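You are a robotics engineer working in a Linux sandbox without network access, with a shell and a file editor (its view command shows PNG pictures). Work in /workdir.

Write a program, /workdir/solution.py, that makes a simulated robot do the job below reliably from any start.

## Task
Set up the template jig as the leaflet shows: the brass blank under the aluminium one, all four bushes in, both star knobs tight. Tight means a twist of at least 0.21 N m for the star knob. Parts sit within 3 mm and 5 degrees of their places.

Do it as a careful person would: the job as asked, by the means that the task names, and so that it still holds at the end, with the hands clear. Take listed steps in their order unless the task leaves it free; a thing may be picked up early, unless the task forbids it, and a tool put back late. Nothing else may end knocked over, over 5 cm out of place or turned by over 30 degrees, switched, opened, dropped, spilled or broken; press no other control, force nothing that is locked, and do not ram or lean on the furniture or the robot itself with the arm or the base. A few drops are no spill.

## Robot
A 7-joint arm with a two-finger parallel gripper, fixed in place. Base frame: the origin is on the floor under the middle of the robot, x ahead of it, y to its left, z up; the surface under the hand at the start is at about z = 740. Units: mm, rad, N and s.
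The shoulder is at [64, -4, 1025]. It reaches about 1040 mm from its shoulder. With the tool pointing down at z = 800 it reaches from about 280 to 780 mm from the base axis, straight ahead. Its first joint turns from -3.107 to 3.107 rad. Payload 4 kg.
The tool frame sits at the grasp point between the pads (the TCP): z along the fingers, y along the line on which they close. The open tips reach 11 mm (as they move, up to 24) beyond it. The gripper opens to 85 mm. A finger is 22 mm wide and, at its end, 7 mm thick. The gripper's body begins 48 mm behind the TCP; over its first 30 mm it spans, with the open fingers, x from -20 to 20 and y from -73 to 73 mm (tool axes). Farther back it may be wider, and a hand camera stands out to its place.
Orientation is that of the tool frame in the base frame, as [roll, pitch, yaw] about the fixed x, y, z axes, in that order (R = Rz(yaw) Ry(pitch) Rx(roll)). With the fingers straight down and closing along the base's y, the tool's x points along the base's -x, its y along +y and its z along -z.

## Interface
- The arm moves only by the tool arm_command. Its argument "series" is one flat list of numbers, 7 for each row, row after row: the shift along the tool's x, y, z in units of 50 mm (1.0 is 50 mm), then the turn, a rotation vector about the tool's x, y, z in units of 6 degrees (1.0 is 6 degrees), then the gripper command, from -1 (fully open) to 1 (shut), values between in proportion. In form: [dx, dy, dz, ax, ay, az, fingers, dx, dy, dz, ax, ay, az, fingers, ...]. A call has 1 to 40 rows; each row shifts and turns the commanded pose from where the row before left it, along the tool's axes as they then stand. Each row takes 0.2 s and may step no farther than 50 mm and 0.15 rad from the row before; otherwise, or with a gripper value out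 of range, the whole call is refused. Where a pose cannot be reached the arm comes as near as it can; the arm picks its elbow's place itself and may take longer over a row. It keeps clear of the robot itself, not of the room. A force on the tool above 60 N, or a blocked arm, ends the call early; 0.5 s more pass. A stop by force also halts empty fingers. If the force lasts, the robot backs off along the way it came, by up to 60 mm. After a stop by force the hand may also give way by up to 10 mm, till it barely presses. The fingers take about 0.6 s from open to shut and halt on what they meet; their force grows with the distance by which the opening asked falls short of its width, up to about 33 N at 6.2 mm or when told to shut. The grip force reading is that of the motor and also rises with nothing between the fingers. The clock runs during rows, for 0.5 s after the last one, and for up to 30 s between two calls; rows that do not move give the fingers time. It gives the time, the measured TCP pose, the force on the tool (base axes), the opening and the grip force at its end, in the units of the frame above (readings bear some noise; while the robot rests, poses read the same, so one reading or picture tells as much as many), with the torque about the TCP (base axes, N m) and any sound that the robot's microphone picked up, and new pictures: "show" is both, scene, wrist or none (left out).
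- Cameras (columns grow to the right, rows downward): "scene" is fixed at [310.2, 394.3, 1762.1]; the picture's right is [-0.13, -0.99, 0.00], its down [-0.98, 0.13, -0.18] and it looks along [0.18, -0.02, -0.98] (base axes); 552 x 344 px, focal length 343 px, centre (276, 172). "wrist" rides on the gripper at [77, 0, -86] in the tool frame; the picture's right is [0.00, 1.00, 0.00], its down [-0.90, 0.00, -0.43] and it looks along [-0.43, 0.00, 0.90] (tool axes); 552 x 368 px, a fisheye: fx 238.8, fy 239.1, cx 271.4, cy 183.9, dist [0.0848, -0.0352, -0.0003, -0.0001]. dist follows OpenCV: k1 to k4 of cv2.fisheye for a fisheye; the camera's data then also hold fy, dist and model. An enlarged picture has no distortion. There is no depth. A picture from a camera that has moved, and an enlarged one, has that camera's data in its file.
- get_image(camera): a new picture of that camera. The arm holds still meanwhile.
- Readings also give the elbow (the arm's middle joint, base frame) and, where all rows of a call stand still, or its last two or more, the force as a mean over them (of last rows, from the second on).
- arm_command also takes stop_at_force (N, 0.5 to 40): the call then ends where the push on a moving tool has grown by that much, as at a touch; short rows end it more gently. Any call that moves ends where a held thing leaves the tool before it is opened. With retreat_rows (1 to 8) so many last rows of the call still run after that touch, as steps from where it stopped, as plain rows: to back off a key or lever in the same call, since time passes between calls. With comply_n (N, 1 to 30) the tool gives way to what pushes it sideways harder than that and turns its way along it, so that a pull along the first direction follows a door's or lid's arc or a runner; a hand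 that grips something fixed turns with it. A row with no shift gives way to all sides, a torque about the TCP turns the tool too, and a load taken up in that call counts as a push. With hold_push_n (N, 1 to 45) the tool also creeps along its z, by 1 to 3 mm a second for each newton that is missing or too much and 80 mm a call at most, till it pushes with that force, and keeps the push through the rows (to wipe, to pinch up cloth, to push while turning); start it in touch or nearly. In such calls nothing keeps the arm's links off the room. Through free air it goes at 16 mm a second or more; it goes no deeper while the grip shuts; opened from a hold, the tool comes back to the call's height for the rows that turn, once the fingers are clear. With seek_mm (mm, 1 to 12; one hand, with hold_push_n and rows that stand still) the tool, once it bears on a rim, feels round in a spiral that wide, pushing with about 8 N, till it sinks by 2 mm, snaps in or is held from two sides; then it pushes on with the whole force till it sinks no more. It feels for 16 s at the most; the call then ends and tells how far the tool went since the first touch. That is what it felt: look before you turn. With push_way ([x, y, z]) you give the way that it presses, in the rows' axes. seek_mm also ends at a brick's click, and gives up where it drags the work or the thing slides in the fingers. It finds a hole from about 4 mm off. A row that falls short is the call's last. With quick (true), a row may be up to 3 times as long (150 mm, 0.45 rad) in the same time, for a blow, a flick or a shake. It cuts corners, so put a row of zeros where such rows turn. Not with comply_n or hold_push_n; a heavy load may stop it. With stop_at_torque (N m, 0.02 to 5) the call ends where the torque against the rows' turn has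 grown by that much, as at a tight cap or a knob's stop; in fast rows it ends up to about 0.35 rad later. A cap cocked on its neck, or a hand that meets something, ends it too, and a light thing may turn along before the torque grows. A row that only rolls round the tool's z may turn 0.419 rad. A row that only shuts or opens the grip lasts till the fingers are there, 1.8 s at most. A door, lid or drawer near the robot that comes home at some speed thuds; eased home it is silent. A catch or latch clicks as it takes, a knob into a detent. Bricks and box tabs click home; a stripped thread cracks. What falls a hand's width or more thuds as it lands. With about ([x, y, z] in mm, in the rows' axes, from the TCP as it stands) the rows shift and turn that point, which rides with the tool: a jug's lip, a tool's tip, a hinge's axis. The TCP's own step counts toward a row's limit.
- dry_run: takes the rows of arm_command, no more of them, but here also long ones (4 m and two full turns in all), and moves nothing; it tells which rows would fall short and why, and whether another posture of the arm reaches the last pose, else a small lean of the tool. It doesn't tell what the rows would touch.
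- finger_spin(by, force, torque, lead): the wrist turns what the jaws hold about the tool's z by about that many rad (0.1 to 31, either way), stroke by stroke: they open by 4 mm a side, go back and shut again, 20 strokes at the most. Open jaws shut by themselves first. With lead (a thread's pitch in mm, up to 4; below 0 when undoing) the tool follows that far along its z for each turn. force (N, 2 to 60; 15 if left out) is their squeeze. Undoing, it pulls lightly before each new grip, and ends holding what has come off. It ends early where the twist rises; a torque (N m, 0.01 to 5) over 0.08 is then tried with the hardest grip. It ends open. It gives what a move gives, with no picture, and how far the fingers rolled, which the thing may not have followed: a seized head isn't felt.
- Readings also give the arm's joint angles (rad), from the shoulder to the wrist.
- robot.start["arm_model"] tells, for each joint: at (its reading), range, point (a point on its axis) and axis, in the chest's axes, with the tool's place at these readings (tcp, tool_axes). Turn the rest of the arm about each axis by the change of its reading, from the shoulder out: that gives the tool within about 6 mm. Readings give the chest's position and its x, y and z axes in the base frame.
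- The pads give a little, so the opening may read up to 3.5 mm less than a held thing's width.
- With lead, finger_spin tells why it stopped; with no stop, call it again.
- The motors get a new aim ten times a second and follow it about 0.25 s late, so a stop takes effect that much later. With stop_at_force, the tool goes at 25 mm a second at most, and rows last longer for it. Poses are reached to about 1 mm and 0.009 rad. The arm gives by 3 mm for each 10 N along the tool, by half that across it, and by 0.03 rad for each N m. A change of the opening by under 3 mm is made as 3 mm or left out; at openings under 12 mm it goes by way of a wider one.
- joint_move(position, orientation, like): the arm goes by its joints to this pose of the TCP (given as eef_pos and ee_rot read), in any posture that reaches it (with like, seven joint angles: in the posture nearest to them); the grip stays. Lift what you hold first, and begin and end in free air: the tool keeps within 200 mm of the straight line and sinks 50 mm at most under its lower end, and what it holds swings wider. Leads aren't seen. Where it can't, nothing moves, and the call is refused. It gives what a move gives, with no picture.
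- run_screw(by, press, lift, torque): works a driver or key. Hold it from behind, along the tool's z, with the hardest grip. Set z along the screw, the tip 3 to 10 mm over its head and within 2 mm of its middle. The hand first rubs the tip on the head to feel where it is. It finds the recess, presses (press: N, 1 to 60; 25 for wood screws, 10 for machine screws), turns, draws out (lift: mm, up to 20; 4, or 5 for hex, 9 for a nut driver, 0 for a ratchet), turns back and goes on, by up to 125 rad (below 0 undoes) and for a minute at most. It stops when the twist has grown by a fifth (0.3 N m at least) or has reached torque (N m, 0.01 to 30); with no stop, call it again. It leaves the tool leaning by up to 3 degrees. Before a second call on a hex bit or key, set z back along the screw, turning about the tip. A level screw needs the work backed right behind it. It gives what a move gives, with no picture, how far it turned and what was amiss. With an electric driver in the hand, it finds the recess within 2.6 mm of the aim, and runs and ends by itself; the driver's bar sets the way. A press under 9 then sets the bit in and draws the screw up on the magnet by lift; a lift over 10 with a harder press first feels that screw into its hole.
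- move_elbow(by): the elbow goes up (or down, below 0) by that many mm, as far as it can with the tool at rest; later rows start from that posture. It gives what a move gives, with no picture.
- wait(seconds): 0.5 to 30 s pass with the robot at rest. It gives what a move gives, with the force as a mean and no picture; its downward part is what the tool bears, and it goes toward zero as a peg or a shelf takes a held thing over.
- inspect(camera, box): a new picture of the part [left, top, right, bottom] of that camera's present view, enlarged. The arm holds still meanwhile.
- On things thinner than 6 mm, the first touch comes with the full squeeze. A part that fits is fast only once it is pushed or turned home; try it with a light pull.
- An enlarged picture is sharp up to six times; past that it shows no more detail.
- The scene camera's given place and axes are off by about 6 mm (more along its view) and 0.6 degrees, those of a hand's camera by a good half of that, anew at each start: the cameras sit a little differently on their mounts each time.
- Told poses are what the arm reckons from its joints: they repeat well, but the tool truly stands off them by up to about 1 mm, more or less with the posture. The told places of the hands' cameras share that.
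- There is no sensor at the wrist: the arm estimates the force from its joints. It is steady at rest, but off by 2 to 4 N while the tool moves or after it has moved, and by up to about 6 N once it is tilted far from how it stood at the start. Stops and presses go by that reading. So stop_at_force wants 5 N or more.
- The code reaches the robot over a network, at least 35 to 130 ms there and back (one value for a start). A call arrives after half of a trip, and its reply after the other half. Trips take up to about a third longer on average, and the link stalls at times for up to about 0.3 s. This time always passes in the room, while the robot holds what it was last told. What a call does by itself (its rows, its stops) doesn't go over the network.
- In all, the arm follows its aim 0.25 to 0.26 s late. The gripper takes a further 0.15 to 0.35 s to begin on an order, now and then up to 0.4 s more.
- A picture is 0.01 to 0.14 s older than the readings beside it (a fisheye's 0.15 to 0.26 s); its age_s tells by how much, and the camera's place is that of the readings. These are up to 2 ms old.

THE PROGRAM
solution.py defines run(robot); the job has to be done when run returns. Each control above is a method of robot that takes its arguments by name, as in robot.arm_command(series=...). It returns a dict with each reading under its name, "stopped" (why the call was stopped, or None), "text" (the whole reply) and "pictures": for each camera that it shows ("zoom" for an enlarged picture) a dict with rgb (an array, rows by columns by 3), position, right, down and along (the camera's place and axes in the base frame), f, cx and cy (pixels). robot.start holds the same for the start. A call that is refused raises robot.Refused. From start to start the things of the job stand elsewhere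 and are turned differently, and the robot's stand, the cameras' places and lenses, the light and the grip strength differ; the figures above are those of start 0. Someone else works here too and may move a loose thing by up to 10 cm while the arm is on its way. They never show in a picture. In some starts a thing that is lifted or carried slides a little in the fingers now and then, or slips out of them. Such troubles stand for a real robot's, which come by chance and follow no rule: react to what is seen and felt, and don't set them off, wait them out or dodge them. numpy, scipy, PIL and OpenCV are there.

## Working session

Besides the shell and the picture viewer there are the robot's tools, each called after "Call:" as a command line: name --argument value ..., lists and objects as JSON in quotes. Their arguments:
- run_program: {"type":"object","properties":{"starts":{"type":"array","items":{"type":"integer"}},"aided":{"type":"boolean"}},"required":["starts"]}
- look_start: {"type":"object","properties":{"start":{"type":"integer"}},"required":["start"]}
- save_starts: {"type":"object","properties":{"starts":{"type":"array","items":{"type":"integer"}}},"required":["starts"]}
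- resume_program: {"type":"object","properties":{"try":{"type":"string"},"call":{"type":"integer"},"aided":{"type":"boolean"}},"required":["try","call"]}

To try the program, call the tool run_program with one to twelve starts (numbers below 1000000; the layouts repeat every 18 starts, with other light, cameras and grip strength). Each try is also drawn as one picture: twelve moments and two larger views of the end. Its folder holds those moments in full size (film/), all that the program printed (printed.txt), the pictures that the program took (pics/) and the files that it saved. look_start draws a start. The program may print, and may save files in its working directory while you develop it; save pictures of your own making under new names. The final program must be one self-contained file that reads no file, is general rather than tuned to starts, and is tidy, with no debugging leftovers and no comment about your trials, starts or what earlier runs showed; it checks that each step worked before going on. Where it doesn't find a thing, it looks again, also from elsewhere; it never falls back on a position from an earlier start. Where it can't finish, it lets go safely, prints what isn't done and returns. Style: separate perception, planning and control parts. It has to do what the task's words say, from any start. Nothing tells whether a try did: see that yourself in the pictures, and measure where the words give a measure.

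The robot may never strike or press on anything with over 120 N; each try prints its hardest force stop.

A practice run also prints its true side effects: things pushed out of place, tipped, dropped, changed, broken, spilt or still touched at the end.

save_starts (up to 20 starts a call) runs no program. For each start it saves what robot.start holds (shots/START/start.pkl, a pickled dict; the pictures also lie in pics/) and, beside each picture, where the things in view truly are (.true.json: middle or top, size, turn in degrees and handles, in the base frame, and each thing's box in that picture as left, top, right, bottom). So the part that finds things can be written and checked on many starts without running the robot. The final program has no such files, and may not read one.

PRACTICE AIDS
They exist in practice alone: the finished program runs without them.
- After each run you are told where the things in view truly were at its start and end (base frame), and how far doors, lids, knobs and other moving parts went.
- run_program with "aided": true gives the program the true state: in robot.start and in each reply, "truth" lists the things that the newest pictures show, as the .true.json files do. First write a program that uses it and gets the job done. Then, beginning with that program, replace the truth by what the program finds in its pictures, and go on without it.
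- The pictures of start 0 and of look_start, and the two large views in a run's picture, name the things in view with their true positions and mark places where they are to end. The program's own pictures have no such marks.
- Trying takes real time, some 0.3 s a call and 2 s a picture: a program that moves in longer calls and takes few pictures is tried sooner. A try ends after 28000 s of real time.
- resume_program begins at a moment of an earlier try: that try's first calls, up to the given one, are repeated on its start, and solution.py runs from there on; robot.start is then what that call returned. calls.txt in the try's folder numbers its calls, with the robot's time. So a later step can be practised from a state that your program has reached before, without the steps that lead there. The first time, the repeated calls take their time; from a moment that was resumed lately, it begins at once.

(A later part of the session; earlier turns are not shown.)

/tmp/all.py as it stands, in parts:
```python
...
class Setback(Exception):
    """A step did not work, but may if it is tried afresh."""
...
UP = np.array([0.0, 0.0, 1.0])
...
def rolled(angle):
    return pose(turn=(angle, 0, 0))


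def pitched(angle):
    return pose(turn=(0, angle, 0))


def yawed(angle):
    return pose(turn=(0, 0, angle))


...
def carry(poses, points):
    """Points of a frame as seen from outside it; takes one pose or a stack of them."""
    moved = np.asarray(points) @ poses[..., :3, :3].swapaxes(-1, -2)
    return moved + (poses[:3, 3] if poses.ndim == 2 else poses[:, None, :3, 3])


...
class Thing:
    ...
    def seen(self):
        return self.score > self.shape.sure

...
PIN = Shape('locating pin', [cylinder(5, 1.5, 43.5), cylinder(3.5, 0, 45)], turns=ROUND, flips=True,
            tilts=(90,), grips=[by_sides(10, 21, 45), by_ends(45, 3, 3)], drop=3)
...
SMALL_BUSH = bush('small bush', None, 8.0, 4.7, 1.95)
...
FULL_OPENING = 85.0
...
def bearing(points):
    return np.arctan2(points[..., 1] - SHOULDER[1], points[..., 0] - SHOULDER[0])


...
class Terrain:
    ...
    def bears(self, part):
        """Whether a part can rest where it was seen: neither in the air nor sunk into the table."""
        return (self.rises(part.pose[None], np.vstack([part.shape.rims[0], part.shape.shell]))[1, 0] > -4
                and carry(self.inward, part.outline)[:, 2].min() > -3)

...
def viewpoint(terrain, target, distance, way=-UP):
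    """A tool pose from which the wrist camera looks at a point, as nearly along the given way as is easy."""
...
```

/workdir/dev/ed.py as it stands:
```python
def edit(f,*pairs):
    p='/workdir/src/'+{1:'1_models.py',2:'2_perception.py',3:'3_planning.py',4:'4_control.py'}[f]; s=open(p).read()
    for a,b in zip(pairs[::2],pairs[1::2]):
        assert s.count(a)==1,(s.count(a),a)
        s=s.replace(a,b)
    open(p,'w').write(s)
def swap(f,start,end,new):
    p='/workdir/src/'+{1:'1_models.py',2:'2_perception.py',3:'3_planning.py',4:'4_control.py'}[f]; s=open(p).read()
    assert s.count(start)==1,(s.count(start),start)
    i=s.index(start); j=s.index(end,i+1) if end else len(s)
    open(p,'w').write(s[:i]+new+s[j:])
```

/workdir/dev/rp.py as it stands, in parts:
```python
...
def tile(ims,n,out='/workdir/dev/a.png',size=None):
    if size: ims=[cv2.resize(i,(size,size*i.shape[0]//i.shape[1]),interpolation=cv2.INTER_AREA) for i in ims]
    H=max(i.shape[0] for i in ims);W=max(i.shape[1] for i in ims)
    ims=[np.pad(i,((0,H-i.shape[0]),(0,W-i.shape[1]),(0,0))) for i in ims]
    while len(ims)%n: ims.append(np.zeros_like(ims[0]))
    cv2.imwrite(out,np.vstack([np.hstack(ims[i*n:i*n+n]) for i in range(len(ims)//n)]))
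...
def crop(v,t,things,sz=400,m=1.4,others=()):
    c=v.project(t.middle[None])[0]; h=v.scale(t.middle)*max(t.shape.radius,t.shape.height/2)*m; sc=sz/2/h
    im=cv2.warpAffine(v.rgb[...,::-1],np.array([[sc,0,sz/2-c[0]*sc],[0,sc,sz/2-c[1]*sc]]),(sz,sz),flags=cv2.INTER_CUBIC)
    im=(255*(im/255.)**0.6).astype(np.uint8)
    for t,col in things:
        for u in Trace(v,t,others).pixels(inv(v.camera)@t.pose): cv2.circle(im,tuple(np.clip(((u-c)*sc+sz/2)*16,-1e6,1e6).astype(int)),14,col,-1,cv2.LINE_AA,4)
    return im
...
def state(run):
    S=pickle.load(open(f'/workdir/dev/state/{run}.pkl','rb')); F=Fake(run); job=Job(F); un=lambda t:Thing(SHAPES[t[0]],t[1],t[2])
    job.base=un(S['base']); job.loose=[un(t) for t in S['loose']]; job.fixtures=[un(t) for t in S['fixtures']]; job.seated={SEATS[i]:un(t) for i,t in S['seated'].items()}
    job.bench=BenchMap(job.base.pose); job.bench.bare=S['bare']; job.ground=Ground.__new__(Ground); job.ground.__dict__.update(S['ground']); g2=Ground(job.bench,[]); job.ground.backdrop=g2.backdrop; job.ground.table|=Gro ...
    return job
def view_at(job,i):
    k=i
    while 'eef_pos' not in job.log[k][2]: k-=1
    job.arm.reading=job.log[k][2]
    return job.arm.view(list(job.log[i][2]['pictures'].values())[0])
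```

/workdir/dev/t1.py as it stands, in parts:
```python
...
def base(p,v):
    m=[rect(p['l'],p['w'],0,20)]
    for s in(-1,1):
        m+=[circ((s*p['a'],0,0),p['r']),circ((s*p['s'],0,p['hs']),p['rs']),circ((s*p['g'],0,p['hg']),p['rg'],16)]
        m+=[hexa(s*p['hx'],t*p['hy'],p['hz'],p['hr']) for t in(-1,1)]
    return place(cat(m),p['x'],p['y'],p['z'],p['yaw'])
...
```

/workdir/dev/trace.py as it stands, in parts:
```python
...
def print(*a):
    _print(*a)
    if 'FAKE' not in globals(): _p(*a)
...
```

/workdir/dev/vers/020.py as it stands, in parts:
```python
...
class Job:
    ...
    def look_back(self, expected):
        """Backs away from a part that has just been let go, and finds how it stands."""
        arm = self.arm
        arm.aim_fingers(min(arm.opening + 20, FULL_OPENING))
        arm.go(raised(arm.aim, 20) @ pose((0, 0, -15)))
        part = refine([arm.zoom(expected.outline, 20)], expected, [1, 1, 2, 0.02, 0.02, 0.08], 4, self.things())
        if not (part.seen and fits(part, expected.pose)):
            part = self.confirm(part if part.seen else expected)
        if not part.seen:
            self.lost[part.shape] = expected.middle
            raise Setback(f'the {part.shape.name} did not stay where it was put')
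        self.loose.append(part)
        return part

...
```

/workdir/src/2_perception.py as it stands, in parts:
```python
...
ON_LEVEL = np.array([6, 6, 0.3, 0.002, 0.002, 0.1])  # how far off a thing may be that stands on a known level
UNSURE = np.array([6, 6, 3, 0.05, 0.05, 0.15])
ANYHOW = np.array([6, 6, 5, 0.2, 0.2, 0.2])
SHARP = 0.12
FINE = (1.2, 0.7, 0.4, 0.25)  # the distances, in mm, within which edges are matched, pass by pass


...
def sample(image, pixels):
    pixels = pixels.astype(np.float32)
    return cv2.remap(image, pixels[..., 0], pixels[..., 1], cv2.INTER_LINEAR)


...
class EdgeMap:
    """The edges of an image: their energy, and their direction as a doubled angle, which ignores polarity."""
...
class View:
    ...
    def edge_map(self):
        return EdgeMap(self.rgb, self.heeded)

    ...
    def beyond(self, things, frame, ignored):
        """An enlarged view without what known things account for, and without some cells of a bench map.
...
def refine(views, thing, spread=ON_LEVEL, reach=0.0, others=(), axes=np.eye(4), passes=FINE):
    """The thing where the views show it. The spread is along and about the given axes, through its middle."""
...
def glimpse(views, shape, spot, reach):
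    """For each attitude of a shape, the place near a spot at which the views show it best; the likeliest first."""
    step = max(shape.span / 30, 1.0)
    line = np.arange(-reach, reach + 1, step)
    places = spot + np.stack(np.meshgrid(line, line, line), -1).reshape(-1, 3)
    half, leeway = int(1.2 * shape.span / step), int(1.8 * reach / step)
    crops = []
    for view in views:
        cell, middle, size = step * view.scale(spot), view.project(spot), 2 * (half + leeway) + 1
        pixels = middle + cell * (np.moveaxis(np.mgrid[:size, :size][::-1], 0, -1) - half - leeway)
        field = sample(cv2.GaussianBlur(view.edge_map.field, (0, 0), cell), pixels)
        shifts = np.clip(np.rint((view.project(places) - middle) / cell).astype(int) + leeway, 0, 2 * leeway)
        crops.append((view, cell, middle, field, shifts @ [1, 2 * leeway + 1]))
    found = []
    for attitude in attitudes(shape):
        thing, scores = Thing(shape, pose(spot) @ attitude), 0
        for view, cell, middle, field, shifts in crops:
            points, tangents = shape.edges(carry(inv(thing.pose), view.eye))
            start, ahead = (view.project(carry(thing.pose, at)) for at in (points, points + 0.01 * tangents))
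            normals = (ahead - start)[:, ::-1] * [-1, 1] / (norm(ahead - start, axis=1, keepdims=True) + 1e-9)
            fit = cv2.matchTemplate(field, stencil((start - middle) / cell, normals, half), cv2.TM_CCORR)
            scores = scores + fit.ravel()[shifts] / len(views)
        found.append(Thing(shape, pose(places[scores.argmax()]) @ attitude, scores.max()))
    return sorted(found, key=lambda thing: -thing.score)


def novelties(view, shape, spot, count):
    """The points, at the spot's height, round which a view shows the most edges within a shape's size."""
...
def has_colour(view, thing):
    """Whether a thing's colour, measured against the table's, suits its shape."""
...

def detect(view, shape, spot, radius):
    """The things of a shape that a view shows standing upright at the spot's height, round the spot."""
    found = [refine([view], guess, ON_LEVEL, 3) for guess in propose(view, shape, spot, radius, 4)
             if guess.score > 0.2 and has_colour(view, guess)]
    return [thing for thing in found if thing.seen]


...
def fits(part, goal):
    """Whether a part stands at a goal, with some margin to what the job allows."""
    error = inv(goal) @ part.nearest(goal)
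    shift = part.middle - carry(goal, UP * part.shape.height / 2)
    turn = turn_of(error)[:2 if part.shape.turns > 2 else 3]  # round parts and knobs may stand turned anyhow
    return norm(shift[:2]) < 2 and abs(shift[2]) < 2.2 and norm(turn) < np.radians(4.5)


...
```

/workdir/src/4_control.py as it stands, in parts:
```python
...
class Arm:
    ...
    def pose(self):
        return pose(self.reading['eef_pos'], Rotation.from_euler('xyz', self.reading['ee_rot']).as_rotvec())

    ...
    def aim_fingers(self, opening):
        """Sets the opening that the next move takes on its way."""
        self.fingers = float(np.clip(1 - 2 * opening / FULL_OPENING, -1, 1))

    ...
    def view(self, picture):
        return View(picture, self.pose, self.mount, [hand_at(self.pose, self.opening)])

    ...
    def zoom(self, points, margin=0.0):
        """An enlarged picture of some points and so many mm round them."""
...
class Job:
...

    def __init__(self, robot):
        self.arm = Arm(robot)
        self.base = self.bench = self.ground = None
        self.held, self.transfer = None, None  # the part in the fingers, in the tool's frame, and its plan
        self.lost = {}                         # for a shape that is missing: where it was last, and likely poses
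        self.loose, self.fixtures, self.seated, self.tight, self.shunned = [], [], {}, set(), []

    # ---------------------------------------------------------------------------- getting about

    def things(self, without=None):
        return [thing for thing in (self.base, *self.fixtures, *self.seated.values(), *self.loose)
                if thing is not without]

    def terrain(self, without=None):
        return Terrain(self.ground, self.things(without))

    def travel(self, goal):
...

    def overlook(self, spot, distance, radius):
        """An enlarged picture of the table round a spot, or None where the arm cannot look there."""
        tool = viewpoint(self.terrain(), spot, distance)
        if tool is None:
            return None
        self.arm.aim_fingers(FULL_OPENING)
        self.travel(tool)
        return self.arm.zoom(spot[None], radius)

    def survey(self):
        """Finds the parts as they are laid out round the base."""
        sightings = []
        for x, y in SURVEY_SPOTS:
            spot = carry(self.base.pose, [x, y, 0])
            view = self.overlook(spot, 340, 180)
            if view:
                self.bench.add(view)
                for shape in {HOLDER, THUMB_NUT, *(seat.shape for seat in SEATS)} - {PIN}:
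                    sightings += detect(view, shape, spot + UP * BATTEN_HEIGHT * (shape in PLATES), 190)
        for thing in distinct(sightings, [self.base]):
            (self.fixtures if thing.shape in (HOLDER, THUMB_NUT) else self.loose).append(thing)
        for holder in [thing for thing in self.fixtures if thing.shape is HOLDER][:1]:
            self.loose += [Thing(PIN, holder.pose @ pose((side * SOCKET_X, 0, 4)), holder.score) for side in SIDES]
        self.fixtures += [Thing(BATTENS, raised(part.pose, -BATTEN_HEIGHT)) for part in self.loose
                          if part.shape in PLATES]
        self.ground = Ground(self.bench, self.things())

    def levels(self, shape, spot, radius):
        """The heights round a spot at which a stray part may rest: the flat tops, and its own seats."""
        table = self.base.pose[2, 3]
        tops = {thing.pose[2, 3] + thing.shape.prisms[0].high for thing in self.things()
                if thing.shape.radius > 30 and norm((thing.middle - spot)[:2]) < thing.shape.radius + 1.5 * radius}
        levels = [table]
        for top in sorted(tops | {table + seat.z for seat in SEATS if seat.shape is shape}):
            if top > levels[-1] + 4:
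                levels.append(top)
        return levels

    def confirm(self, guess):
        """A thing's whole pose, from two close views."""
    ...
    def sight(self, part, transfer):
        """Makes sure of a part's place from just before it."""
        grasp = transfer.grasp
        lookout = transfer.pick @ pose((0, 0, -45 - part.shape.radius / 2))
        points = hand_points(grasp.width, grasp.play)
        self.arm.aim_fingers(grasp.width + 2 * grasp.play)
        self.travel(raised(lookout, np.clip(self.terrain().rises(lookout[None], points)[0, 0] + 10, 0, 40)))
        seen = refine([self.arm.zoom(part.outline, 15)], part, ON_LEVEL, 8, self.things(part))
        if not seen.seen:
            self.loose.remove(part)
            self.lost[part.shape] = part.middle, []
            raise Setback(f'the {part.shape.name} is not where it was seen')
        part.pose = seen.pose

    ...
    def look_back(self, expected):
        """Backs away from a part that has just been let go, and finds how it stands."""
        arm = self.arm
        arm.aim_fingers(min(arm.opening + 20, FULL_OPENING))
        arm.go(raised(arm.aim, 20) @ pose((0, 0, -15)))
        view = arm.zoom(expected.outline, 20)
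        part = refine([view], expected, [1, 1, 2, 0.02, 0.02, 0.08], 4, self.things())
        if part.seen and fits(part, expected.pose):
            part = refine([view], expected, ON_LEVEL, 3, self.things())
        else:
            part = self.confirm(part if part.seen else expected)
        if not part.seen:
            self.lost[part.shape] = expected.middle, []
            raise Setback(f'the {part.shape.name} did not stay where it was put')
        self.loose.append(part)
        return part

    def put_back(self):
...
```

```bash
cd /workdir; for f in dev/ed.py dev/rp.py dev/st.py dev/trace.py dev/inject.py dev/build.sh dev/odd.py /tmp/t.py /tmp/d.py; do echo "#### $f"; cat $f; done; ls; ls dev dev/state; nproc
```

```text
#### dev/ed.py
def edit(f,*pairs):
    p='/workdir/src/'+{1:'1_models.py',2:'2_perception.py',3:'3_planning.py',4:'4_control.py'}[f]; s=open(p).read()
    for a,b in zip(pairs[::2],pairs[1::2]):
        assert s.count(a)==1,(s.count(a),a)
        s=s.replace(a,b)
    open(p,'w').write(s)
def swap(f,start,end,new):
    p='/workdir/src/'+{1:'1_models.py',2:'2_perception.py',3:'3_planning.py',4:'4_control.py'}[f]; s=open(p).read()
    assert s.count(start)==1,(s.count(start),start)
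    i=s.index(start); j=s.index(end,i+1) if end else len(s)
    open(p,'w').write(s[:i]+new+s[j:])
#### dev/rp.py
"""offline replay helpers"""
import sys,pickle,time,json,glob
SRC=''.join(open(f).read() for f in sorted(glob.glob('/workdir/src/[1-4]_*.py')))
open('/tmp/all.py','w').write(SRC); exec(compile(SRC,'/tmp/all.py','exec'))
np.set_printoptions(precision=2,suppress=True,linewidth=200)
class End(BaseException): pass
class Fake:
    class Refused(Exception): pass
    def __init__(s,d):
        s.log=pickle.load(open(f'/workdir/runs/{d}/log.pkl','rb')); s.start=s.log[0][2]; s.i=0
    def __getattr__(s,name):
        def call(**kw):
            s.i+=1
            if s.i>=len(s.log): raise End('log ended')
            n,k,out=s.log[s.i]
            if n!=name: raise End(f'diverged at {s.i}: {name} vs {n}')
            if 'refused' in out: raise s.Refused(out['refused'])
            return out
        return call
NAMES={'locating pin':PIN,'brown backing board':BOARD,'brass blank':BRASS_BLANK,'long aluminium blank':ALUMINIUM_BLANK,'red drill template':TEMPLATE,'large drill bush':LARGE_BUSH,'small drill bush':SMALL_BUSH,'blue heel spacer':SPACER,'strap clamp':CLAMP,'star knob':KNOB}
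def truth(n):
    T={}
    for f in glob.glob(f'/workdir/shots/{n%18}/pics/*.true.json'):
        for t in json.load(open(f))['things']:
            if t['name'] in NAMES: T[(t['name'],*t['centre'])]=Thing(NAMES[t['name']],pose((*t['centre'][:2],t['foot_top_z'][0]),(0,0,np.radians(t['yaw']))))
    return list(T.values())
def overlay(view,things,sc=1,others=()):
    im=cv2.resize(view.rgb[...,::-1],None,fx=sc,fy=sc)
    for t in things:
        tr=Trace(view,t,others)
        for u in tr.pixels(inv(view.camera)@t.pose): cv2.circle(im,tuple(np.clip(((u+.5)*sc-.5)*16,-1e6,1e6).astype(int)),10,(0,255,0),-1,cv2.LINE_AA,4)
    return im
def tile(ims,n,out='/workdir/dev/a.png',size=None):
    if size: ims=[cv2.resize(i,(size,size*i.shape[0]//i.shape[1]),interpolation=cv2.INTER_AREA) for i in ims]
    H=max(i.shape[0] for i in ims);W=max(i.shape[1] for i in ims)
    ims=[np.pad(i,((0,H-i.shape[0]),(0,W-i.shape[1]),(0,0))) for i in ims]
    while len(ims)%n: ims.append(np.zeros_like(ims[0]))
    cv2.imwrite(out,np.vstack([np.hstack(ims[i*n:i*n+n]) for i in range(len(ims)//n)]))
VIEWS=[]
_v=Arm.view
def _view(s,p): VIEWS.append(_v(s,p)); return VIEWS[-1]
Arm.view=_view
def mapimg(job):
    g=job.ground; T=job.terrain(); im=np.zeros(g.walls.shape+(3,),np.uint8)
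    im[g.table]=(150,100,60); im[g.walls]=(60,60,160); im[T.heights>0]=(255,255,255); return im[::-1].copy()
def crop(v,t,things,sz=400,m=1.4,others=()):
    c=v.project(t.middle[None])[0]; h=v.scale(t.middle)*max(t.shape.radius,t.shape.height/2)*m; sc=sz/2/h
    im=cv2.warpAffine(v.rgb[...,::-1],np.array([[sc,0,sz/2-c[0]*sc],[0,sc,sz/2-c[1]*sc]]),(sz,sz),flags=cv2.INTER_CUBIC)
    im=(255*(im/255.)**0.6).astype(np.uint8)
    for t,col in things:
        for u in Trace(v,t,others).pixels(inv(v.camera)@t.pose): cv2.circle(im,tuple(np.clip(((u-c)*sc+sz/2)*16,-1e6,1e6).astype(int)),14,col,-1,cv2.LINE_AA,4)
    return im
SHAPES={s.name:s for s in (PIN,HOLDER,LARGE_BUSH,SMALL_BUSH,SPACER,CLAMP,KNOB,BOARD,BRASS_BLANK,ALUMINIUM_BLANK,TEMPLATE,BASE)}
SHAPES.update({s.name:s for s in (BATTENS,THUMB_NUT)})
def state(run):
    S=pickle.load(open(f'/workdir/dev/state/{run}.pkl','rb')); F=Fake(run); job=Job(F); un=lambda t:Thing(SHAPES[t[0]],t[1],t[2])
    job.base=un(S['base']); job.loose=[un(t) for t in S['loose']]; job.fixtures=[un(t) for t in S['fixtures']]; job.seated={SEATS[i]:un(t) for i,t in S['seated'].items()}
    job.bench=BenchMap(job.base.pose); job.bench.bare=S['bare']; job.ground=Ground.__new__(Ground); job.ground.__dict__.update(S['ground']); g2=Ground(job.bench,[]); job.ground.backdrop=g2.backdrop; job.ground.table|=Ground(job.bench,[job.base,*job.fixtures]).table; job.arm.mount=S['mount']; job.log=F.log
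    return job
def view_at(job,i):
    k=i
    while 'eef_pos' not in job.log[k][2]: k-=1
    job.arm.reading=job.log[k][2]
    return job.arm.view(list(job.log[i][2]['pictures'].values())[0])
#### dev/st.py
# replay a run with the source that made it, and pickle the job's state at the end (or at a call).  usage: run [call]
import sys,os
src=open('/workdir/dev/rp.py').read()
sol=f'/workdir/runs/{sys.argv[1]}/solution.py'
src=src.replace("open('/tmp/all.py','w')",f"SRC=open('{sol}').read().split('# ---------------------------------------------------------------- dev wrapper')[0]; open('/tmp/all.py','w')")
exec(src)
_S=open(sol).read()
if '# fault injection' in _S: _p=lambda *a:None; exec(_S[_S.index('# fault injection'):])
FAKE=Fake(sys.argv[1]); job=Job(FAKE)
if len(sys.argv)>2: FAKE.log=FAKE.log[:int(sys.argv[2])+1]
try: job.assemble()
except (End,Unfinished,Setback) as e: print(e,FAKE.i)
pk=lambda t:(t.shape.name,t.pose,t.score)
S=dict(base=pk(job.base),loose=[pk(t) for t in job.loose],fixtures=[pk(t) for t in job.fixtures],seated={SEATS.index(s):pk(t) for s,t in job.seated.items()},
  bare=job.bench.bare,ground=dict(job.ground.__dict__),mount=job.arm.mount,i=FAKE.i)
pickle.dump(S,open(f'/workdir/dev/state/{sys.argv[1]}.pkl','wb'))
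#### dev/trace.py
_TR=open('trace.txt','w') if 'FAKE' not in globals() else sys.stdout
_print=print
def _p(*a): _print(f'#{_n()}',*a,file=_TR,flush=True)
def print(*a):
    _print(*a)
    if 'FAKE' not in globals(): _p(*a)
def _hook(cls, name, show):
    f = getattr(cls, name)
    def g(self, *a, **k):
        out = f(self, *a, **k)
        try: show(self, out, *a, **k)
        except Exception as e: _p('hook', name, repr(e))
        return out
    setattr(cls, name, g)
def _n(): return len(REC.log) - 1 if 'REC' in globals() else FAKE.i
def _d(v): return np.round(np.degrees(v), 1)
_hook(Job, 'calibrate', lambda s, o: _p('base', s.base.pose[:3, 3], _d(turn_of(s.base.pose))[2], round(s.base.score, 2)))
_hook(Job, 'survey', lambda s, o: _p('survey', ' '.join(f'{t.shape.name[:5]}:{t.score:.2f}' for t in s.loose + s.fixtures if t.score)))
_hook(Job, 'plan', lambda s, t, p, g: setattr(s,'_plan',f'{p.shape.name} at {p.middle} tilt {_d(p.tilt)} cost {t.cost:.1f} lean {_d(lean_of(t.pick))}/{_d(lean_of(t.goal @ t.grasp.tool))} play {t.grasp.play} short {t.short:.1f} {"" if t.final else "ASIDE"}'))
_pick=Job.pick
def _pk2(s,p,t): _p('PICK',s._plan,'sight',s._sight); _pick(s,p,t)
Job.pick=_pk2
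_ref=refine
def refine(*a,**k):
    global _LAST
    _LAST=(a[1],_ref(*a,**k)); return _LAST[1]
_hook(Job,'sight',lambda s,o,p,t: setattr(s,'_sight',f'{_LAST[1].score:.2f}'))
_hook(Job, 'look_back', lambda s, o, e: _p(f'  back {o.score:.2f} off {o.middle - e.middle} {_d(turn_of(o.pose @ inv(e.pose)))}'))
def _lu(s,o,g,h,guide): s.arm._g=o[0]; _p(f'  hand {_INF} guide {_LAST[1].score:.2f} {(o[1][:3, 3] - g[:3, 3])[:2]}')
_hook(Job, 'line_up', _lu)
_hook(Job, 'knob_at', lambda s, o, d: _p(f'  knob {o.score:.2f} off {o.pose[:3, 3] - d[:3, 3]}'))
_hook(Job, 'confirm', lambda s, o, g: _p(f'  confirm {g.middle} {g.score:.2f} tilt {_d(g.tilt)} ->', o.middle, round(o.score, 2), _d(o.tilt)))
_hook(Job, 'overlook', lambda s, o, sp,d,r: d<300 and _p('  overlook',sp,o is not None))
_inf = in_fingers
def in_fingers(view, e):
    global _INF
    o = _inf(view, e); _INF=f'{o.score:.2f} off {o.middle - e.middle} {_d(turn_of(o.pose @ inv(e.pose)))}'; return o
def _low(s, o, depth, force=7):
    if depth>0 and getattr(s,'_g',None) is not None: _p(f'  down {(s.pose - s._g)[:3, 3]} of {depth:.1f} F {s.reading["force"]} {(o or "")[11:18]}'); s._g2=s._g; s._g=None
    elif o: _p(f'  lower {depth:.1f} {o[:50]} F {s.reading["force"]}')
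_hook(Arm, 'lower', _low)
_hook(Arm, 'seek', lambda s,o,r: _p(f'  seek {(s.pose - s._g2)[:3, 3]} {str(s.reading["stopped"])[18:40]} t {s.reading["t"]}'))
_hook(Arm, 'spin', lambda s,o: _p(f'  spin {s.pose[:3, 3]} {s.reading.get("fingers rolled")} {str(s.reading["stopped"])[:50]}'))
_TN={PIN:'locating pin',BOARD:'brown backing board',BRASS_BLANK:'brass blank',ALUMINIUM_BLANK:'long aluminium blank',TEMPLATE:'red drill template',LARGE_BUSH:'large drill bush',SMALL_BUSH:'small drill bush',SPACER:'blue heel spacer',CLAMP:'strap clamp',KNOB:'star knob'}
def _truth(s,o,shape):
    log=(REC if 'REC' in globals() else FAKE).log[:_n()+1]; T={}
    for e in log[s._n0:]:
        for t in e[2].get('truth') or []:
            if t['name']==_TN[shape]: T[tuple(t['centre'])]=(t['centre'],t['tilt'],t['yaw'])
    _p('  searched; truth',list(T.values()))
_sr=Job.search
def _sr2(s,shape): s._n0=_n()+1; _sr(s,shape)
Job.search=_sr2
_hook(Job,'search',_truth)
#### dev/inject.py
# fault injection for practice only: lets the held part go somewhere on its way
_RNG=None; _DONE=set(); _travel=Job.travel; _fill=Job.fill
def _fill2(s,seat): s._seat=seat; return _fill(s,seat)
Job.fill=_fill2
def _travel2(s,goal):
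    global _RNG
    if _RNG is None: _RNG=np.random.default_rng(int(s.arm.lens['rgb'].sum())+SEED)
    if s.held and s._seat not in _DONE:
        _DONE.add(s._seat)
        if _RNG.random()<CHANCE.get(s.held.shape.name,0.5):
            arm=s.arm; pts=np.vstack([hand_points(round(arm.opening),0),carry(s.held.pose,s.held.shape.shell)])
            path=route(s.terrain(),arm.aim,goal,pts); k=int(np.clip(_RNG.uniform(-0.1,1.15),0,1)*len(path))
            arm.follow(path[:max(k-2,0)]); arm.aim_fingers(s.transfer.grasp.width+12); arm.follow(path[max(k-2,0):k+1],still=2)
            arm.follow([raised(arm.aim,10)]); arm.grip(0); _p('DROP',s.held.shape.name,k,len(path),arm.pose[:3,3]); s.check_hold()
    _travel(s,goal)
Job.travel=_travel2
SEED=0; CHANCE={}
#### dev/build.sh
#!/bin/bash
cd /workdir; cat src/[1-4]_*.py > src/all.py
if [ "$1" = final ]; then cp src/all.py solution.py; else cat src/all.py dev/wrap.py $1 > solution.py; fi
python3 -c "import ast;ast.parse(open('/workdir/solution.py').read())"; wc -l solution.py
#### dev/odd.py
# the unusual lines of traces
import sys,re,glob
for d in sorted(glob.glob(f'/workdir/runs/{sys.argv[1]}*')):
    L=[re.sub(' +',' ',l.rstrip()) for l in open(d+'/trace.txt')]
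    print('==',d.split('/')[-1],L[0][4:],'| seeks',sum(' seek ' in l for l in L),'|',L[-1][5:])
    pick=''; downs=0
    for l in L[1:-1]:
        odd=False
        if 'PICK' in l:
            pick=l; downs=0; odd='ASIDE' in l or float(l.split()[-1])<0.6 or float(re.search(r'tilt (\S+)',l)[1])>3
            if odd: print('  ',l[:125]); pick=''
            continue
        if l.split()[1]=='hand':
            v=[float(x) for x in re.findall(r'-?\d+\.\d*',l)]; downs+=1; odd=v[0]<0.52 or max(map(abs,v[1:4]))>1.5 or max(map(abs,v[4:7]))>1.5 or downs>1
        elif l.split()[1]=='back':
            v=[float(x) for x in re.findall(r'-?\d+\.\d*',l)]; odd=v[0]<0.56 or max(map(abs,v[1:4]))>1.5
        elif l.split()[1]=='knob': odd=float(l.split()[2])<0.56
        elif any(w in l for w in ('again','confirm','overlook','DROP','searched','Stopping','lower','hook','Error')): odd=True
        if odd:
            print('  ',(pick.split(' at ')[0].split('PICK')[1] if pick else ''),l[:125]); pick=''
#### /tmp/t.py
exec(open('/tmp/d.py').read())
ims=[]
for r,ii,shape,spot in (('023_start12',(183,185),SMALL_BUSH,(606,303,750)),('023_start13',(46,48),PIN,(539,434,770)),('023_start15',(110,112),BRASS_BLANK,(234,-414,750)),('023_start16',(74,76),BOARD,(636,225,750)),('023_start8',(117,119),ALUMINIUM_BLANK,(212,-512,750)),('023_start15',(45,47),PIN,(420,-530,750))):
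    job=state(r); V=[view_at(job,i) for i in ii]; t0=time.time(); M=[v.beyond(job.things(),job.ground.frame,job.ground.walls|~job.ground.table) for v in V]
    G=glimpse(M,shape,np.array(spot,float),18+shape.span/4); t1=time.time()
    R=[refine(V,g,ANYHOW,0,job.things(),passes=(3,2,*FINE)) for g in G[:10]]
    f=lambda g:(g.middle.round().tolist(),round(np.degrees(g.tilt)),round(float(g.score),2))
    b=max(R,key=lambda t:t.score)
    print(r,len(G),round(t1-t0,1),round(time.time()-t1,1),f(G[0]),'->',f(b),[round(t.score,2) for t in R],'each',[round(refine([v],b,[1,1,1,.002,.002,.002],0,job.things()).score,2) for v in V],'masked',round(refine(M,b,[.01]*3+[1e-4]*3,0,job.things()).score,2))
    ims+=[crop(v,b,[(b,(0,255,0))],sz=330,m=1.3) for v in V]
tile(ims,4)
#### /tmp/d.py
exec(open('/workdir/dev/rp.py').read())
def why(job,part,n=30):
    T=job.terrain(part); starts=part.pose@part.shape.symmetries; rows={}
    for g in grasps(part.shape):
        if g.play>3: continue
        picks=starts@g.tool; s=strain(picks); ok=np.isfinite(s)
        if not ok.any(): continue
        picks=picks[ok]; P=hand_points(g.width,g.play); rs=T.rises(picks,P)[0]; li=strain(raised(picks,60))
        for p,a,b,c in zip(picks,s[ok],rs,li):
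            k=(g.width,round(np.degrees(lean_of(p))/6)*6,round(np.degrees(np.arctan2(p[1,2],p[0,2]))/15)*15 if lean_of(p)>.05 else 0,round(np.degrees(heading_of(p))/30)*30)
            if (b,) < rows.get(k,(1e9,))[:1]:
                loc=carry(T.inward@p,P); c_=np.clip(np.rint(loc[:,:2]).astype(int)+640,0,1280); j=np.argmax(T.layers[0][c_[:,1],c_[:,0]]-loc[:,2])
                rows[k]=(round(float(b),1),round(float(a),1),round(float(c),1),round(g.cost,1),P[j].round().tolist(),loc[j].round().tolist())
    print(part.shape.name,carry(inv(job.base.pose),part.middle)); [print('  ',k,v) for k,v in sorted(rows.items(),key=lambda r:r[1])[:n]]
def show(job,part,seat):
    t0=time.time(); t=plan_transfer(job.terrain(part),part,job.base.pose@seat.pose,[])
    print(part.shape.name,t and f'cost {t.cost:.1f} w {t.grasp.width} play {t.grasp.play} lean {np.degrees(lean_of(t.pick)):.0f}/{np.degrees(lean_of(t.goal@t.grasp.tool)):.0f} final {t.final} short {t.short:.1f} -> tilt {np.degrees(Thing(part.shape,t.goal).tilt):.0f}',round(time.time()-t0,1))
    return t
dev
pics
runs
shots
solution.py
src
start0
dev:
a.png
b.png
build.sh
calls.py
ed.py
exp1.py
exp2.py
exp3.py
exp4.py
exp5.py
exp6.py
exp7.py
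geo.py
inject.py
lib.py
m_scene0.png
m_scene1.png
m_wrist0.png
m_wrist1.png
mo.py
mont.py
odd.py
pic.py
pics.py
pnp.pkl
rp.py
show.py
st.py
state
t1.py
t2.py
t3.py
t4.py
tp1.py
tp10.py
tp11.py
tp2.py
tp3.py
tp4.py
tp5.py
tp6.py
tp7.py
tp8.py
tp9.py
trace.py
vers
wrap.py

dev/state:
022_start10.pkl
022_start3.pkl
022_start7.pkl
022_start8.pkl
022_start9.pkl
023_start12.pkl
023_start13.pkl
023_start15.pkl
023_start16.pkl
023_start17.pkl
023_start7.pkl
023_start8.pkl
023_start9.pkl
2
```

```bash
cd /workdir; cat > /tmp/t2.py <<'E'
exec(open('/tmp/d.py').read())
job=state('023_start12'); ims=[]
for i in range(170,len(job.log)):
    n,k,o=job.log[i]
    if o.get('pictures'):
        print(i,n,[(t['centre'],t['tilt'],t['yaw']) for t in o.get('truth') or [] if t['name']=='small drill bush'])
V=[view_at(job,i) for i in (183,185)]
spot=np.array([607,303,748.])
best=[]
for h in np.arange(0,360,15):
    t=Thing(SMALL_BUSH,pose(spot)@yawed(np.radians(h))@rolled(np.pi/2)@pose(-UP*9))
    r=refine(V,t,[3,3,1,.1,.1,.1],0,job.things(),passes=(2,*FINE)); best.append((r.score,h,r))
best.sort(key=lambda x:-x[0])
for s,h,r in best[:6]: print(round(s,2),h,r.middle,np.degrees(r.tilt))
b=best[0][2]
ims=[crop(v,b,[],sz=480,m=1.8) for v in V]+[crop(v,b,[(b,(0,255,0))],sz=480,m=1.8) for v in V]
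tile(ims,2)
E
python3 /tmp/t2.py
```

```text
171 inspect [([607.0, 303.0, 748.0], 90, -166.0), ([502.0, 249.0, 777.0], 0, 111.0)]
173 inspect [([607.0, 303.0, 748.0], 90, -166.0), ([502.0, 249.0, 777.0], 0, 111.0)]
175 inspect [([607.0, 303.0, 748.0], 90, -166.0), ([502.0, 249.0, 777.0], 0, 111.0)]
177 inspect [([607.0, 303.0, 748.0], 90, -166.0), ([502.0, 249.0, 777.0], 0, 111.0)]
179 inspect [([607.0, 303.0, 748.0], 90, -166.0), ([502.0, 249.0, 777.0], 0, 111.0)]
181 inspect [([607.0, 303.0, 748.0], 90, -166.0), ([502.0, 249.0, 777.0], 0, 111.0)]
183 inspect [([607.0, 303.0, 748.0], 90, -166.0), ([502.0, 249.0, 777.0], 0, 111.0)]
185 inspect [([607.0, 303.0, 748.0], 90, -166.0), ([502.0, 249.0, 777.0], 0, 111.0)]
187 inspect [([607.0, 303.0, 748.0], 90, -166.0), ([502.0, 249.0, 777.0], 0, 111.0)]
189 inspect [([607.0, 303.0, 748.0], 90, -166.0), ([502.0, 249.0, 777.0], 0, 111.0)]
191 inspect [([607.0, 303.0, 748.0], 90, -166.0), ([502.0, 249.0, 777.0], 0, 111.0)]
193 inspect [([607.0, 303.0, 748.0], 90, -166.0), ([502.0, 249.0, 777.0], 0, 111.0)]
195 inspect [([607.0, 303.0, 748.0], 90, -166.0), ([502.0, 249.0, 777.0], 0, 111.0)]
197 inspect [([607.0, 303.0, 748.0], 90, -166.0), ([502.0, 249.0, 777.0], 0, 111.0)]
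199 inspect [([607.0, 303.0, 748.0], 90, -166.0), ([502.0, 249.0, 777.0], 0, 111.0)]
202 inspect [([607.0, 303.0, 748.0], 90, -166.0), ([502.0, 249.0, 777.0], 0, 111.0)]
204 inspect [([607.0, 303.0, 748.0], 90, -166.0), ([502.0, 249.0, 777.0], 0, 111.0)]
207 inspect [([607.0, 303.0, 748.0], 90, -166.0), ([502.0, 249.0, 777.0], 0, 111.0)]
209 inspect [([607.0, 303.0, 748.0], 90, -166.0), ([502.0, 249.0, 777.0], 0, 111.0)]
211 inspect [([607.0, 303.0, 748.0], 90, -166.0), ([502.0, 249.0, 777.0], 0, 111.0)]
213 inspect [([607.0, 303.0, 748.0], 90, -166.0), ([502.0, 249.0, 777.0], 0, 111.0)]
215 inspect [([607.0, 303.0, 748.0], 90, -166.0), ([502.0, 249.0, 777.0], 0, 111.0)]
217 inspect [([607.0, 303.0, 748.0], 90, -166.0), ([502.0, 249.0, 777.0], 0, 111.0)]
219 inspect [([607.0, 303.0, 748.0], 90, -166.0), ([502.0, 249.0, 777.0], 0, 111.0)]
221 inspect [([607.0, 303.0, 748.0], 90, -166.0), ([502.0, 249.0, 777.0], 0, 111.0)]
223 inspect [([607.0, 303.0, 748.0], 90, -166.0), ([502.0, 249.0, 777.0], 0, 111.0)]
225 inspect [([607.0, 303.0, 748.0], 90, -166.0), ([502.0, 249.0, 777.0], 0, 111.0)]
227 inspect [([607.0, 303.0, 748.0], 90, -166.0), ([502.0, 249.0, 777.0], 0, 111.0)]
229 inspect [([607.0, 303.0, 748.0], 90, -166.0), ([502.0, 249.0, 777.0], 0, 111.0)]
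232 inspect [([607.0, 303.0, 748.0], 90, -166.0), ([502.0, 249.0, 777.0], 0, 111.0)]
234 inspect [([607.0, 303.0, 748.0], 90, -166.0), ([502.0, 249.0, 777.0], 0, 111.0)]
236 inspect [([607.0, 303.0, 748.0], 90, -166.0), ([502.0, 249.0, 777.0], 0, 111.0)]
238 inspect [([607.0, 303.0, 748.0], 90, -166.0), ([502.0, 249.0, 777.0], 0, 111.0)]
240 inspect [([607.0, 303.0, 748.0], 90, -166.0), ([502.0, 249.0, 777.0], 0, 111.0)]
243 inspect [([607.0, 303.0, 748.0], 90, -166.0), ([502.0, 249.0, 777.0], 0, 111.0)]
245 inspect [([607.0, 303.0, 748.0], 90, -166.0), ([502.0, 249.0, 777.0], 0, 111.0)]
247 inspect [([607.0, 303.0, 748.0], 90, -166.0), ([502.0, 249.0, 777.0], 0, 111.0)]
249 inspect [([607.0, 303.0, 748.0], 90, -166.0), ([502.0, 249.0, 777.0], 0, 111.0)]
251 inspect [([607.0, 303.0, 748.0], 90, -166.0), ([502.0, 249.0, 777.0], 0, 111.0)]
253 inspect [([607.0, 303.0, 748.0], 90, -166.0), ([502.0, 249.0, 777.0], 0, 111.0)]
255 inspect [([607.0, 303.0, 748.0], 90, -166.0), ([502.0, 249.0, 777.0], 0, 111.0)]
258 inspect [([607.0, 303.0, 748.0], 90, -166.0), ([502.0, 249.0, 777.0], 0, 111.0)]
261 inspect [([607.0, 303.0, 748.0], 90, -166.0), ([502.0, 249.0, 777.0], 0, 111.0)]
263 inspect [([607.0, 303.0, 748.0], 90, -166.0), ([502.0, 249.0, 777.0], 0, 111.0)]
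265 inspect [([607.0, 303.0, 748.0], 90, -166.0), ([502.0, 249.0, 777.0], 0, 111.0)]
267 inspect [([607.0, 303.0, 748.0], 90, -166.0), ([502.0, 249.0, 777.0], 0, 111.0)]
269 inspect [([607.0, 303.0, 748.0], 90, -166.0), ([502.0, 249.0, 777.0], 0, 111.0)]
271 inspect [([607.0, 303.0, 748.0], 90, -166.0), ([502.0, 249.0, 777.0], 0, 111.0)]
273 inspect [([607.0, 303.0, 748.0], 90, -166.0), ([502.0, 249.0, 777.0], 0, 111.0)]
275 inspect [([607.0, 303.0, 748.0], 90, -166.0), ([502.0, 249.0, 777.0], 0, 111.0)]
277 inspect [([607.0, 303.0, 748.0], 90, -166.0), ([502.0, 249.0, 777.0], 0, 111.0)]
279 inspect [([607.0, 303.0, 748.0], 90, -166.0), ([502.0, 249.0, 777.0], 0, 111.0)]
282 inspect [([607.0, 303.0, 748.0], 90, -166.0), ([502.0, 249.0, 777.0], 0, 111.0)]
284 inspect [([607.0, 303.0, 748.0], 90, -166.0), ([502.0, 249.0, 777.0], 0, 111.0)]
286 inspect [([607.0, 303.0, 748.0], 90, -166.0), ([502.0, 249.0, 777.0], 0, 111.0)]
288 inspect [([607.0, 303.0, 748.0], 90, -166.0), ([502.0, 249.0, 777.0], 0, 111.0)]
290 inspect [([607.0, 303.0, 748.0], 90, -166.0), ([502.0, 249.0, 777.0], 0, 111.0)]
0.66 15 [606.38 303.66 747.91] 89.7611951429452
0.66 30 [606.38 303.65 747.88] 89.64199566995839
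0.66 0 [606.39 303.67 747.85] 89.69157797801698
0.35 120 [606.81 303.24 748.75] 84.54233570782968
0.34 90 [607.39 304.15 747.39] 80.16507705953785
0.33 105 [606.33 302.97 746.93] 87.07661838451742
```

View /workdir/dev/a.png

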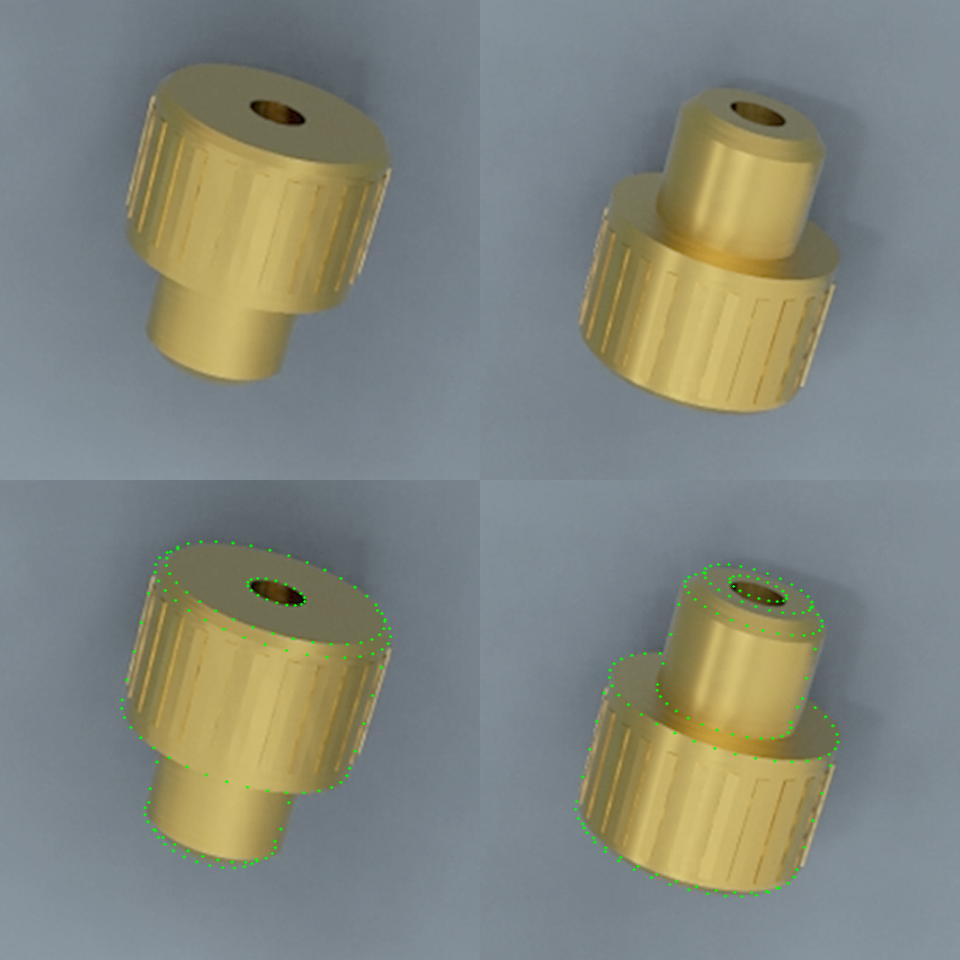

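```bash
cd /workdir; cat > /tmp/e.py <<'E'
exec(open('/workdir/dev/ed.py').read())
edit(2,"""        field = sample(cv2.GaussianBlur(view.edge_map.field, (0, 0), cell), pixels)
""","""        coarse = sample(cv2.GaussianBlur(view.rgb, (0, 0), 0.35 * cell), pixels)
        field = cv2.GaussianBlur(EdgeMap(coarse, sample(view.heeded, pixels)).field, (0, 0), 0.7)
""")
E
python3 /tmp/e.py; python3 /tmp/t.py
```

```text
023_start12 233 0.8 0.4 ([608.0, 302.0, 742.0], 15, 0.54) -> ([607.0, 303.0, 745.0], 28, 0.43) [0.41, 0.38, 0.4, 0.41, 0.43, 0.43, 0.41, 0.41, 0.4, 0.39] each [0.39, 0.49] masked 0.42
023_start13 175 0.7 0.3 ([519.0, 411.0, 774.0], 60, 0.26) -> ([541.0, 428.0, 768.0], 20, 0.66) [0.11, 0.1, 0.11, 0.11, 0.66, 0.09, 0.12, 0.09, 0.13, 0.1] each [0.78, 0.7] masked 0.17
023_start15 1750 5.4 0.4 ([228.0, -423.0, 749.0], 10, 0.67) -> ([230.0, -422.0, 750.0], 17, 0.81) [0.76, 0.79, 0.79, 0.81, 0.75, 0.75, 0.8, 0.75, 0.73, 0.75] each [0.75, 0.9] masked 0.67
023_start16 1750 5.7 0.3 ([638.0, 195.0, 760.0], 20, 0.53) -> ([637.0, 198.0, 755.0], 1, 0.56) [0.28, 0.35, 0.39, 0.24, 0.29, 0.56, 0.28, 0.28, 0.24, 0.56] each [0.87, 0.83] masked 0.49
023_start8 1750 5.9 0.3 ([211.0, -510.0, 749.0], 15, 0.84) -> ([210.0, -510.0, 752.0], 22, 0.78) [0.77, 0.69, 0.71, 0.76, 0.69, 0.77, 0.72, 0.62, 0.78, 0.77] each [0.79, 0.79] masked 0.66
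023_start15 175 0.8 0.4 ([418.0, -536.0, 758.0], 60, 0.46) -> ([417.0, -536.0, 755.0], 60, 0.71) [0.71, 0.51, 0.24, 0.29, 0.34, 0.31, 0.33, 0.25, 0.24, 0.22] each [0.76, 0.66] masked 0.49
```

```bash
cd /workdir; cat > /tmp/t3.py <<'E'
exec(open('/tmp/d.py').read())
for r,ii,shape,spot in (('023_start12',(183,185),SMALL_BUSH,(606,303,750)),('023_start12',(183,185),SMALL_BUSH,(612,295,755)),('023_start13',(46,48),PIN,(539,434,770)),('023_start15',(45,47),PIN,(420,-530,750))):
    job=state(r); V=[view_at(job,i) for i in ii]; t0=time.time(); M=[v.beyond(job.things(),job.ground.frame,job.ground.walls|~job.ground.table) for v in V]
    G=glimpse(M,shape,np.array(spot,float),18+shape.span/4); t1=time.time()
    R=[refine(V,g,ANYHOW,0,job.things(),passes=(3,2,*FINE)) for g in G]
    b=max(t.score for t in R)
    print(r,len(G),round(time.time()-t1,1),round(b,2),[(i,round(float(G[i].score),2)) for i,t in enumerate(R) if t.score>b-0.05])
E
python3 /tmp/t3.py
```

```text
023_start12 233 9.3 0.67 [(60, 0.43), (101, 0.35), (106, 0.35), (121, 0.33), (170, 0.29), (179, 0.28), (189, 0.27), (222, 0.23)]
023_start12 233 9.2 0.66 [(70, 0.4), (84, 0.36), (137, 0.31), (144, 0.3), (171, 0.28), (197, 0.26), (203, 0.25), (228, 0.21)]
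023_start13 175 4.7 0.71 [(41, 0.16), (52, 0.15), (76, 0.14), (79, 0.14)]
023_start15 175 4.6 0.71 [(0, 0.46), (48, 0.27)]
```

```bash
cd /workdir; cat > /tmp/e.py <<'E'
exec(open('/workdir/dev/ed.py').read())
edit(2,"""UNSURE = np.array([6, 6, 3, 0.05, 0.05, 0.15])
ANYHOW = np.array([6, 6, 5, 0.2, 0.2, 0.2])
SHARP = 0.12
""","""ANYHOW = np.array([6, 6, 5, 0.2, 0.2, 0.2])
VIEW_ERROR = np.array([1, 1, 1, 0.002, 0.002, 0.002])  # by how much two views of the same thing may disagree
SHARP = 0.12  # the contrast from which a line is an edge, not grain
""",
"""def detect(view, shape, spot, radius):""",'''def identify(views, fresh_views, shape, spot, hints, others):
    """The poses in which close views may show a shape near a spot, the likeliest first.

    A pose has to explain edges of the fresh views, which leave out what is known, unless it grew out of a hint.
    """
    def fitted(guess, reach=0):
        return refine(views, guess, ANYHOW, reach, others, passes=(3, 2, *FINE))

    found = sorted(map(fitted, glimpse(fresh_views, shape, spot, 18 + shape.span / 4)[:240]),
                   key=lambda thing: -thing.score)
    found = [thing for thing in found if refine(fresh_views, thing, passes=()).score > 0.2][:12]
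    found += [fitted(Thing(shape, hint), reach) for hint in hints for reach in (0, 8)]
    for thing in found:
        thing.score = np.mean([refine([view], thing, VIEW_ERROR, 0, others).score for view in views])
    verdict = all if shape.colour == 'grey' else any  # glare makes anything look grey
    return sorted((thing for thing in found if verdict(has_colour(view, thing) for view in views)),
                  key=lambda thing: -thing.score)


def detect(view, shape, spot, radius):''')
swap(4,"    def overlook(","    def survey(",'''    def overlook(self, spot, distance, radius, way=-UP):
        """An enlarged picture of the table round a spot, or None where the arm cannot look there."""
        tool = viewpoint(self.terrain(), spot, distance, way)
        if tool is None:
            return None
        self.arm.aim_fingers(FULL_OPENING)
        self.travel(tool)
        return self.arm.zoom(spot[None], radius)

''')
swap(4,"    def levels(","    # ---------------------------------------------------------------------------",'''    def examine(self, shape, spot, hints, ignored):
        """Looks at a spot from three sides. Gives the part of a shape that lies there, however it lies, or None."""
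        ways = [carry(yawed(bearing(spot) + side * 2 * np.pi / 3) @ pitched(-0.55), -UP) for side in (-1, 0, 1)]
        views = [view for way in ways if (view := self.overlook(spot, 175 + shape.radius, shape.span + 35, way))]
        if not views:
            return None
        fresh_views = [view.beyond(self.things(), self.ground.frame, ignored) for view in views]
        terrain = self.terrain()
        return next((part for part in identify(views, fresh_views, shape, spot, hints, self.things())
                     if part.score > shape.sure - 0.05 and terrain.bears(part)), None)

    def leads(self, shape, near, hints):
        """Where to examine for a missing part, with the hints that apply there and what to ignore.

        First come the hints, then whatever has turned up on the bench since the survey, then all else.
        """
        walls = self.ground.walls
        surveyed = walls | ~self.ground.table
        for hint in hints:
            if norm((hint[:3, 3] - near)[:2]) < 60:
                yield Thing(shape, hint).middle, [hint], surveyed
        level = self.base.pose[2, 3] + 10
        spots = [carry(self.base.pose, [x, y, 10]) for x, y in product((-300, -100, 100, 300), (-160, 20, 200))]
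        views = []
        for spot in [np.r_[near[:2], level], *sorted(spots, key=lambda spot: norm(spot - near))]:
            view = self.overlook(spot, 270, 140)
            if view:
                views.append((view, spot))
                for place in novelties(view.beyond(self.things(), self.ground.frame, surveyed), shape, spot, 2):
                    yield place, [], surveyed
        for view, spot in views:
            for place in novelties(view.beyond(self.things(), self.ground.frame, walls), shape, spot, 4):
                yield place, [], walls

    def search(self, shape):
        examined = []
        for spot, hints, ignored in self.leads(shape, *self.lost.pop(shape, (self.base.middle, []))):
            if all(norm(spot - earlier) > 15 + shape.span / 4 for earlier in examined):
                examined.append(spot)
                part = self.examine(shape, spot, hints, ignored)
                if part:
                    self.loose.append(part)
                    return

''')
edit(4,"""        if part.seen and fits(part, expected.pose):
            part = refine([view], expected, ON_LEVEL, 3, self.things())
        else:
            part = self.confirm(part if part.seen else expected)
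        if not part.seen:
            self.lost[part.shape] = expected.middle, []
            raise Setback(f'the {part.shape.name} did not stay where it was put')
        self.loose.append(part)
        return part
""","""        if not (part.seen and fits(part, expected.pose)):
            self.lost[part.shape] = expected.middle, [expected.pose]
            raise Setback(f'the {part.shape.name} did not stay as it was put')
        self.loose.append(refine([view], expected, ON_LEVEL, 3, self.things()))
        return self.loose[-1]
""",
"""        if not seen.seen:
            self.loose.remove(part)
            self.lost[part.shape] = part.middle, []
""","""        if seen.score < min(part.shape.sure, 0.75 * part.score):
            self.loose.remove(part)
            self.lost[part.shape] = part.middle, []
""")
E
python3 /tmp/e.py; grep -n "eased" src/[1-4]*.py; python3 -V
```

```text
src/1_models.py:251:    eased: bool = False  # whether it has been set down where it is easy to take
src/3_planning.py:218:    that has been set down before (eased) is not set down again merely for comfort.
src/3_planning.py:224:        if part.eased or direct.cost < 8:
src/4_control.py:426:                    part.eased = not transfer.final
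Python 3.13.15
```

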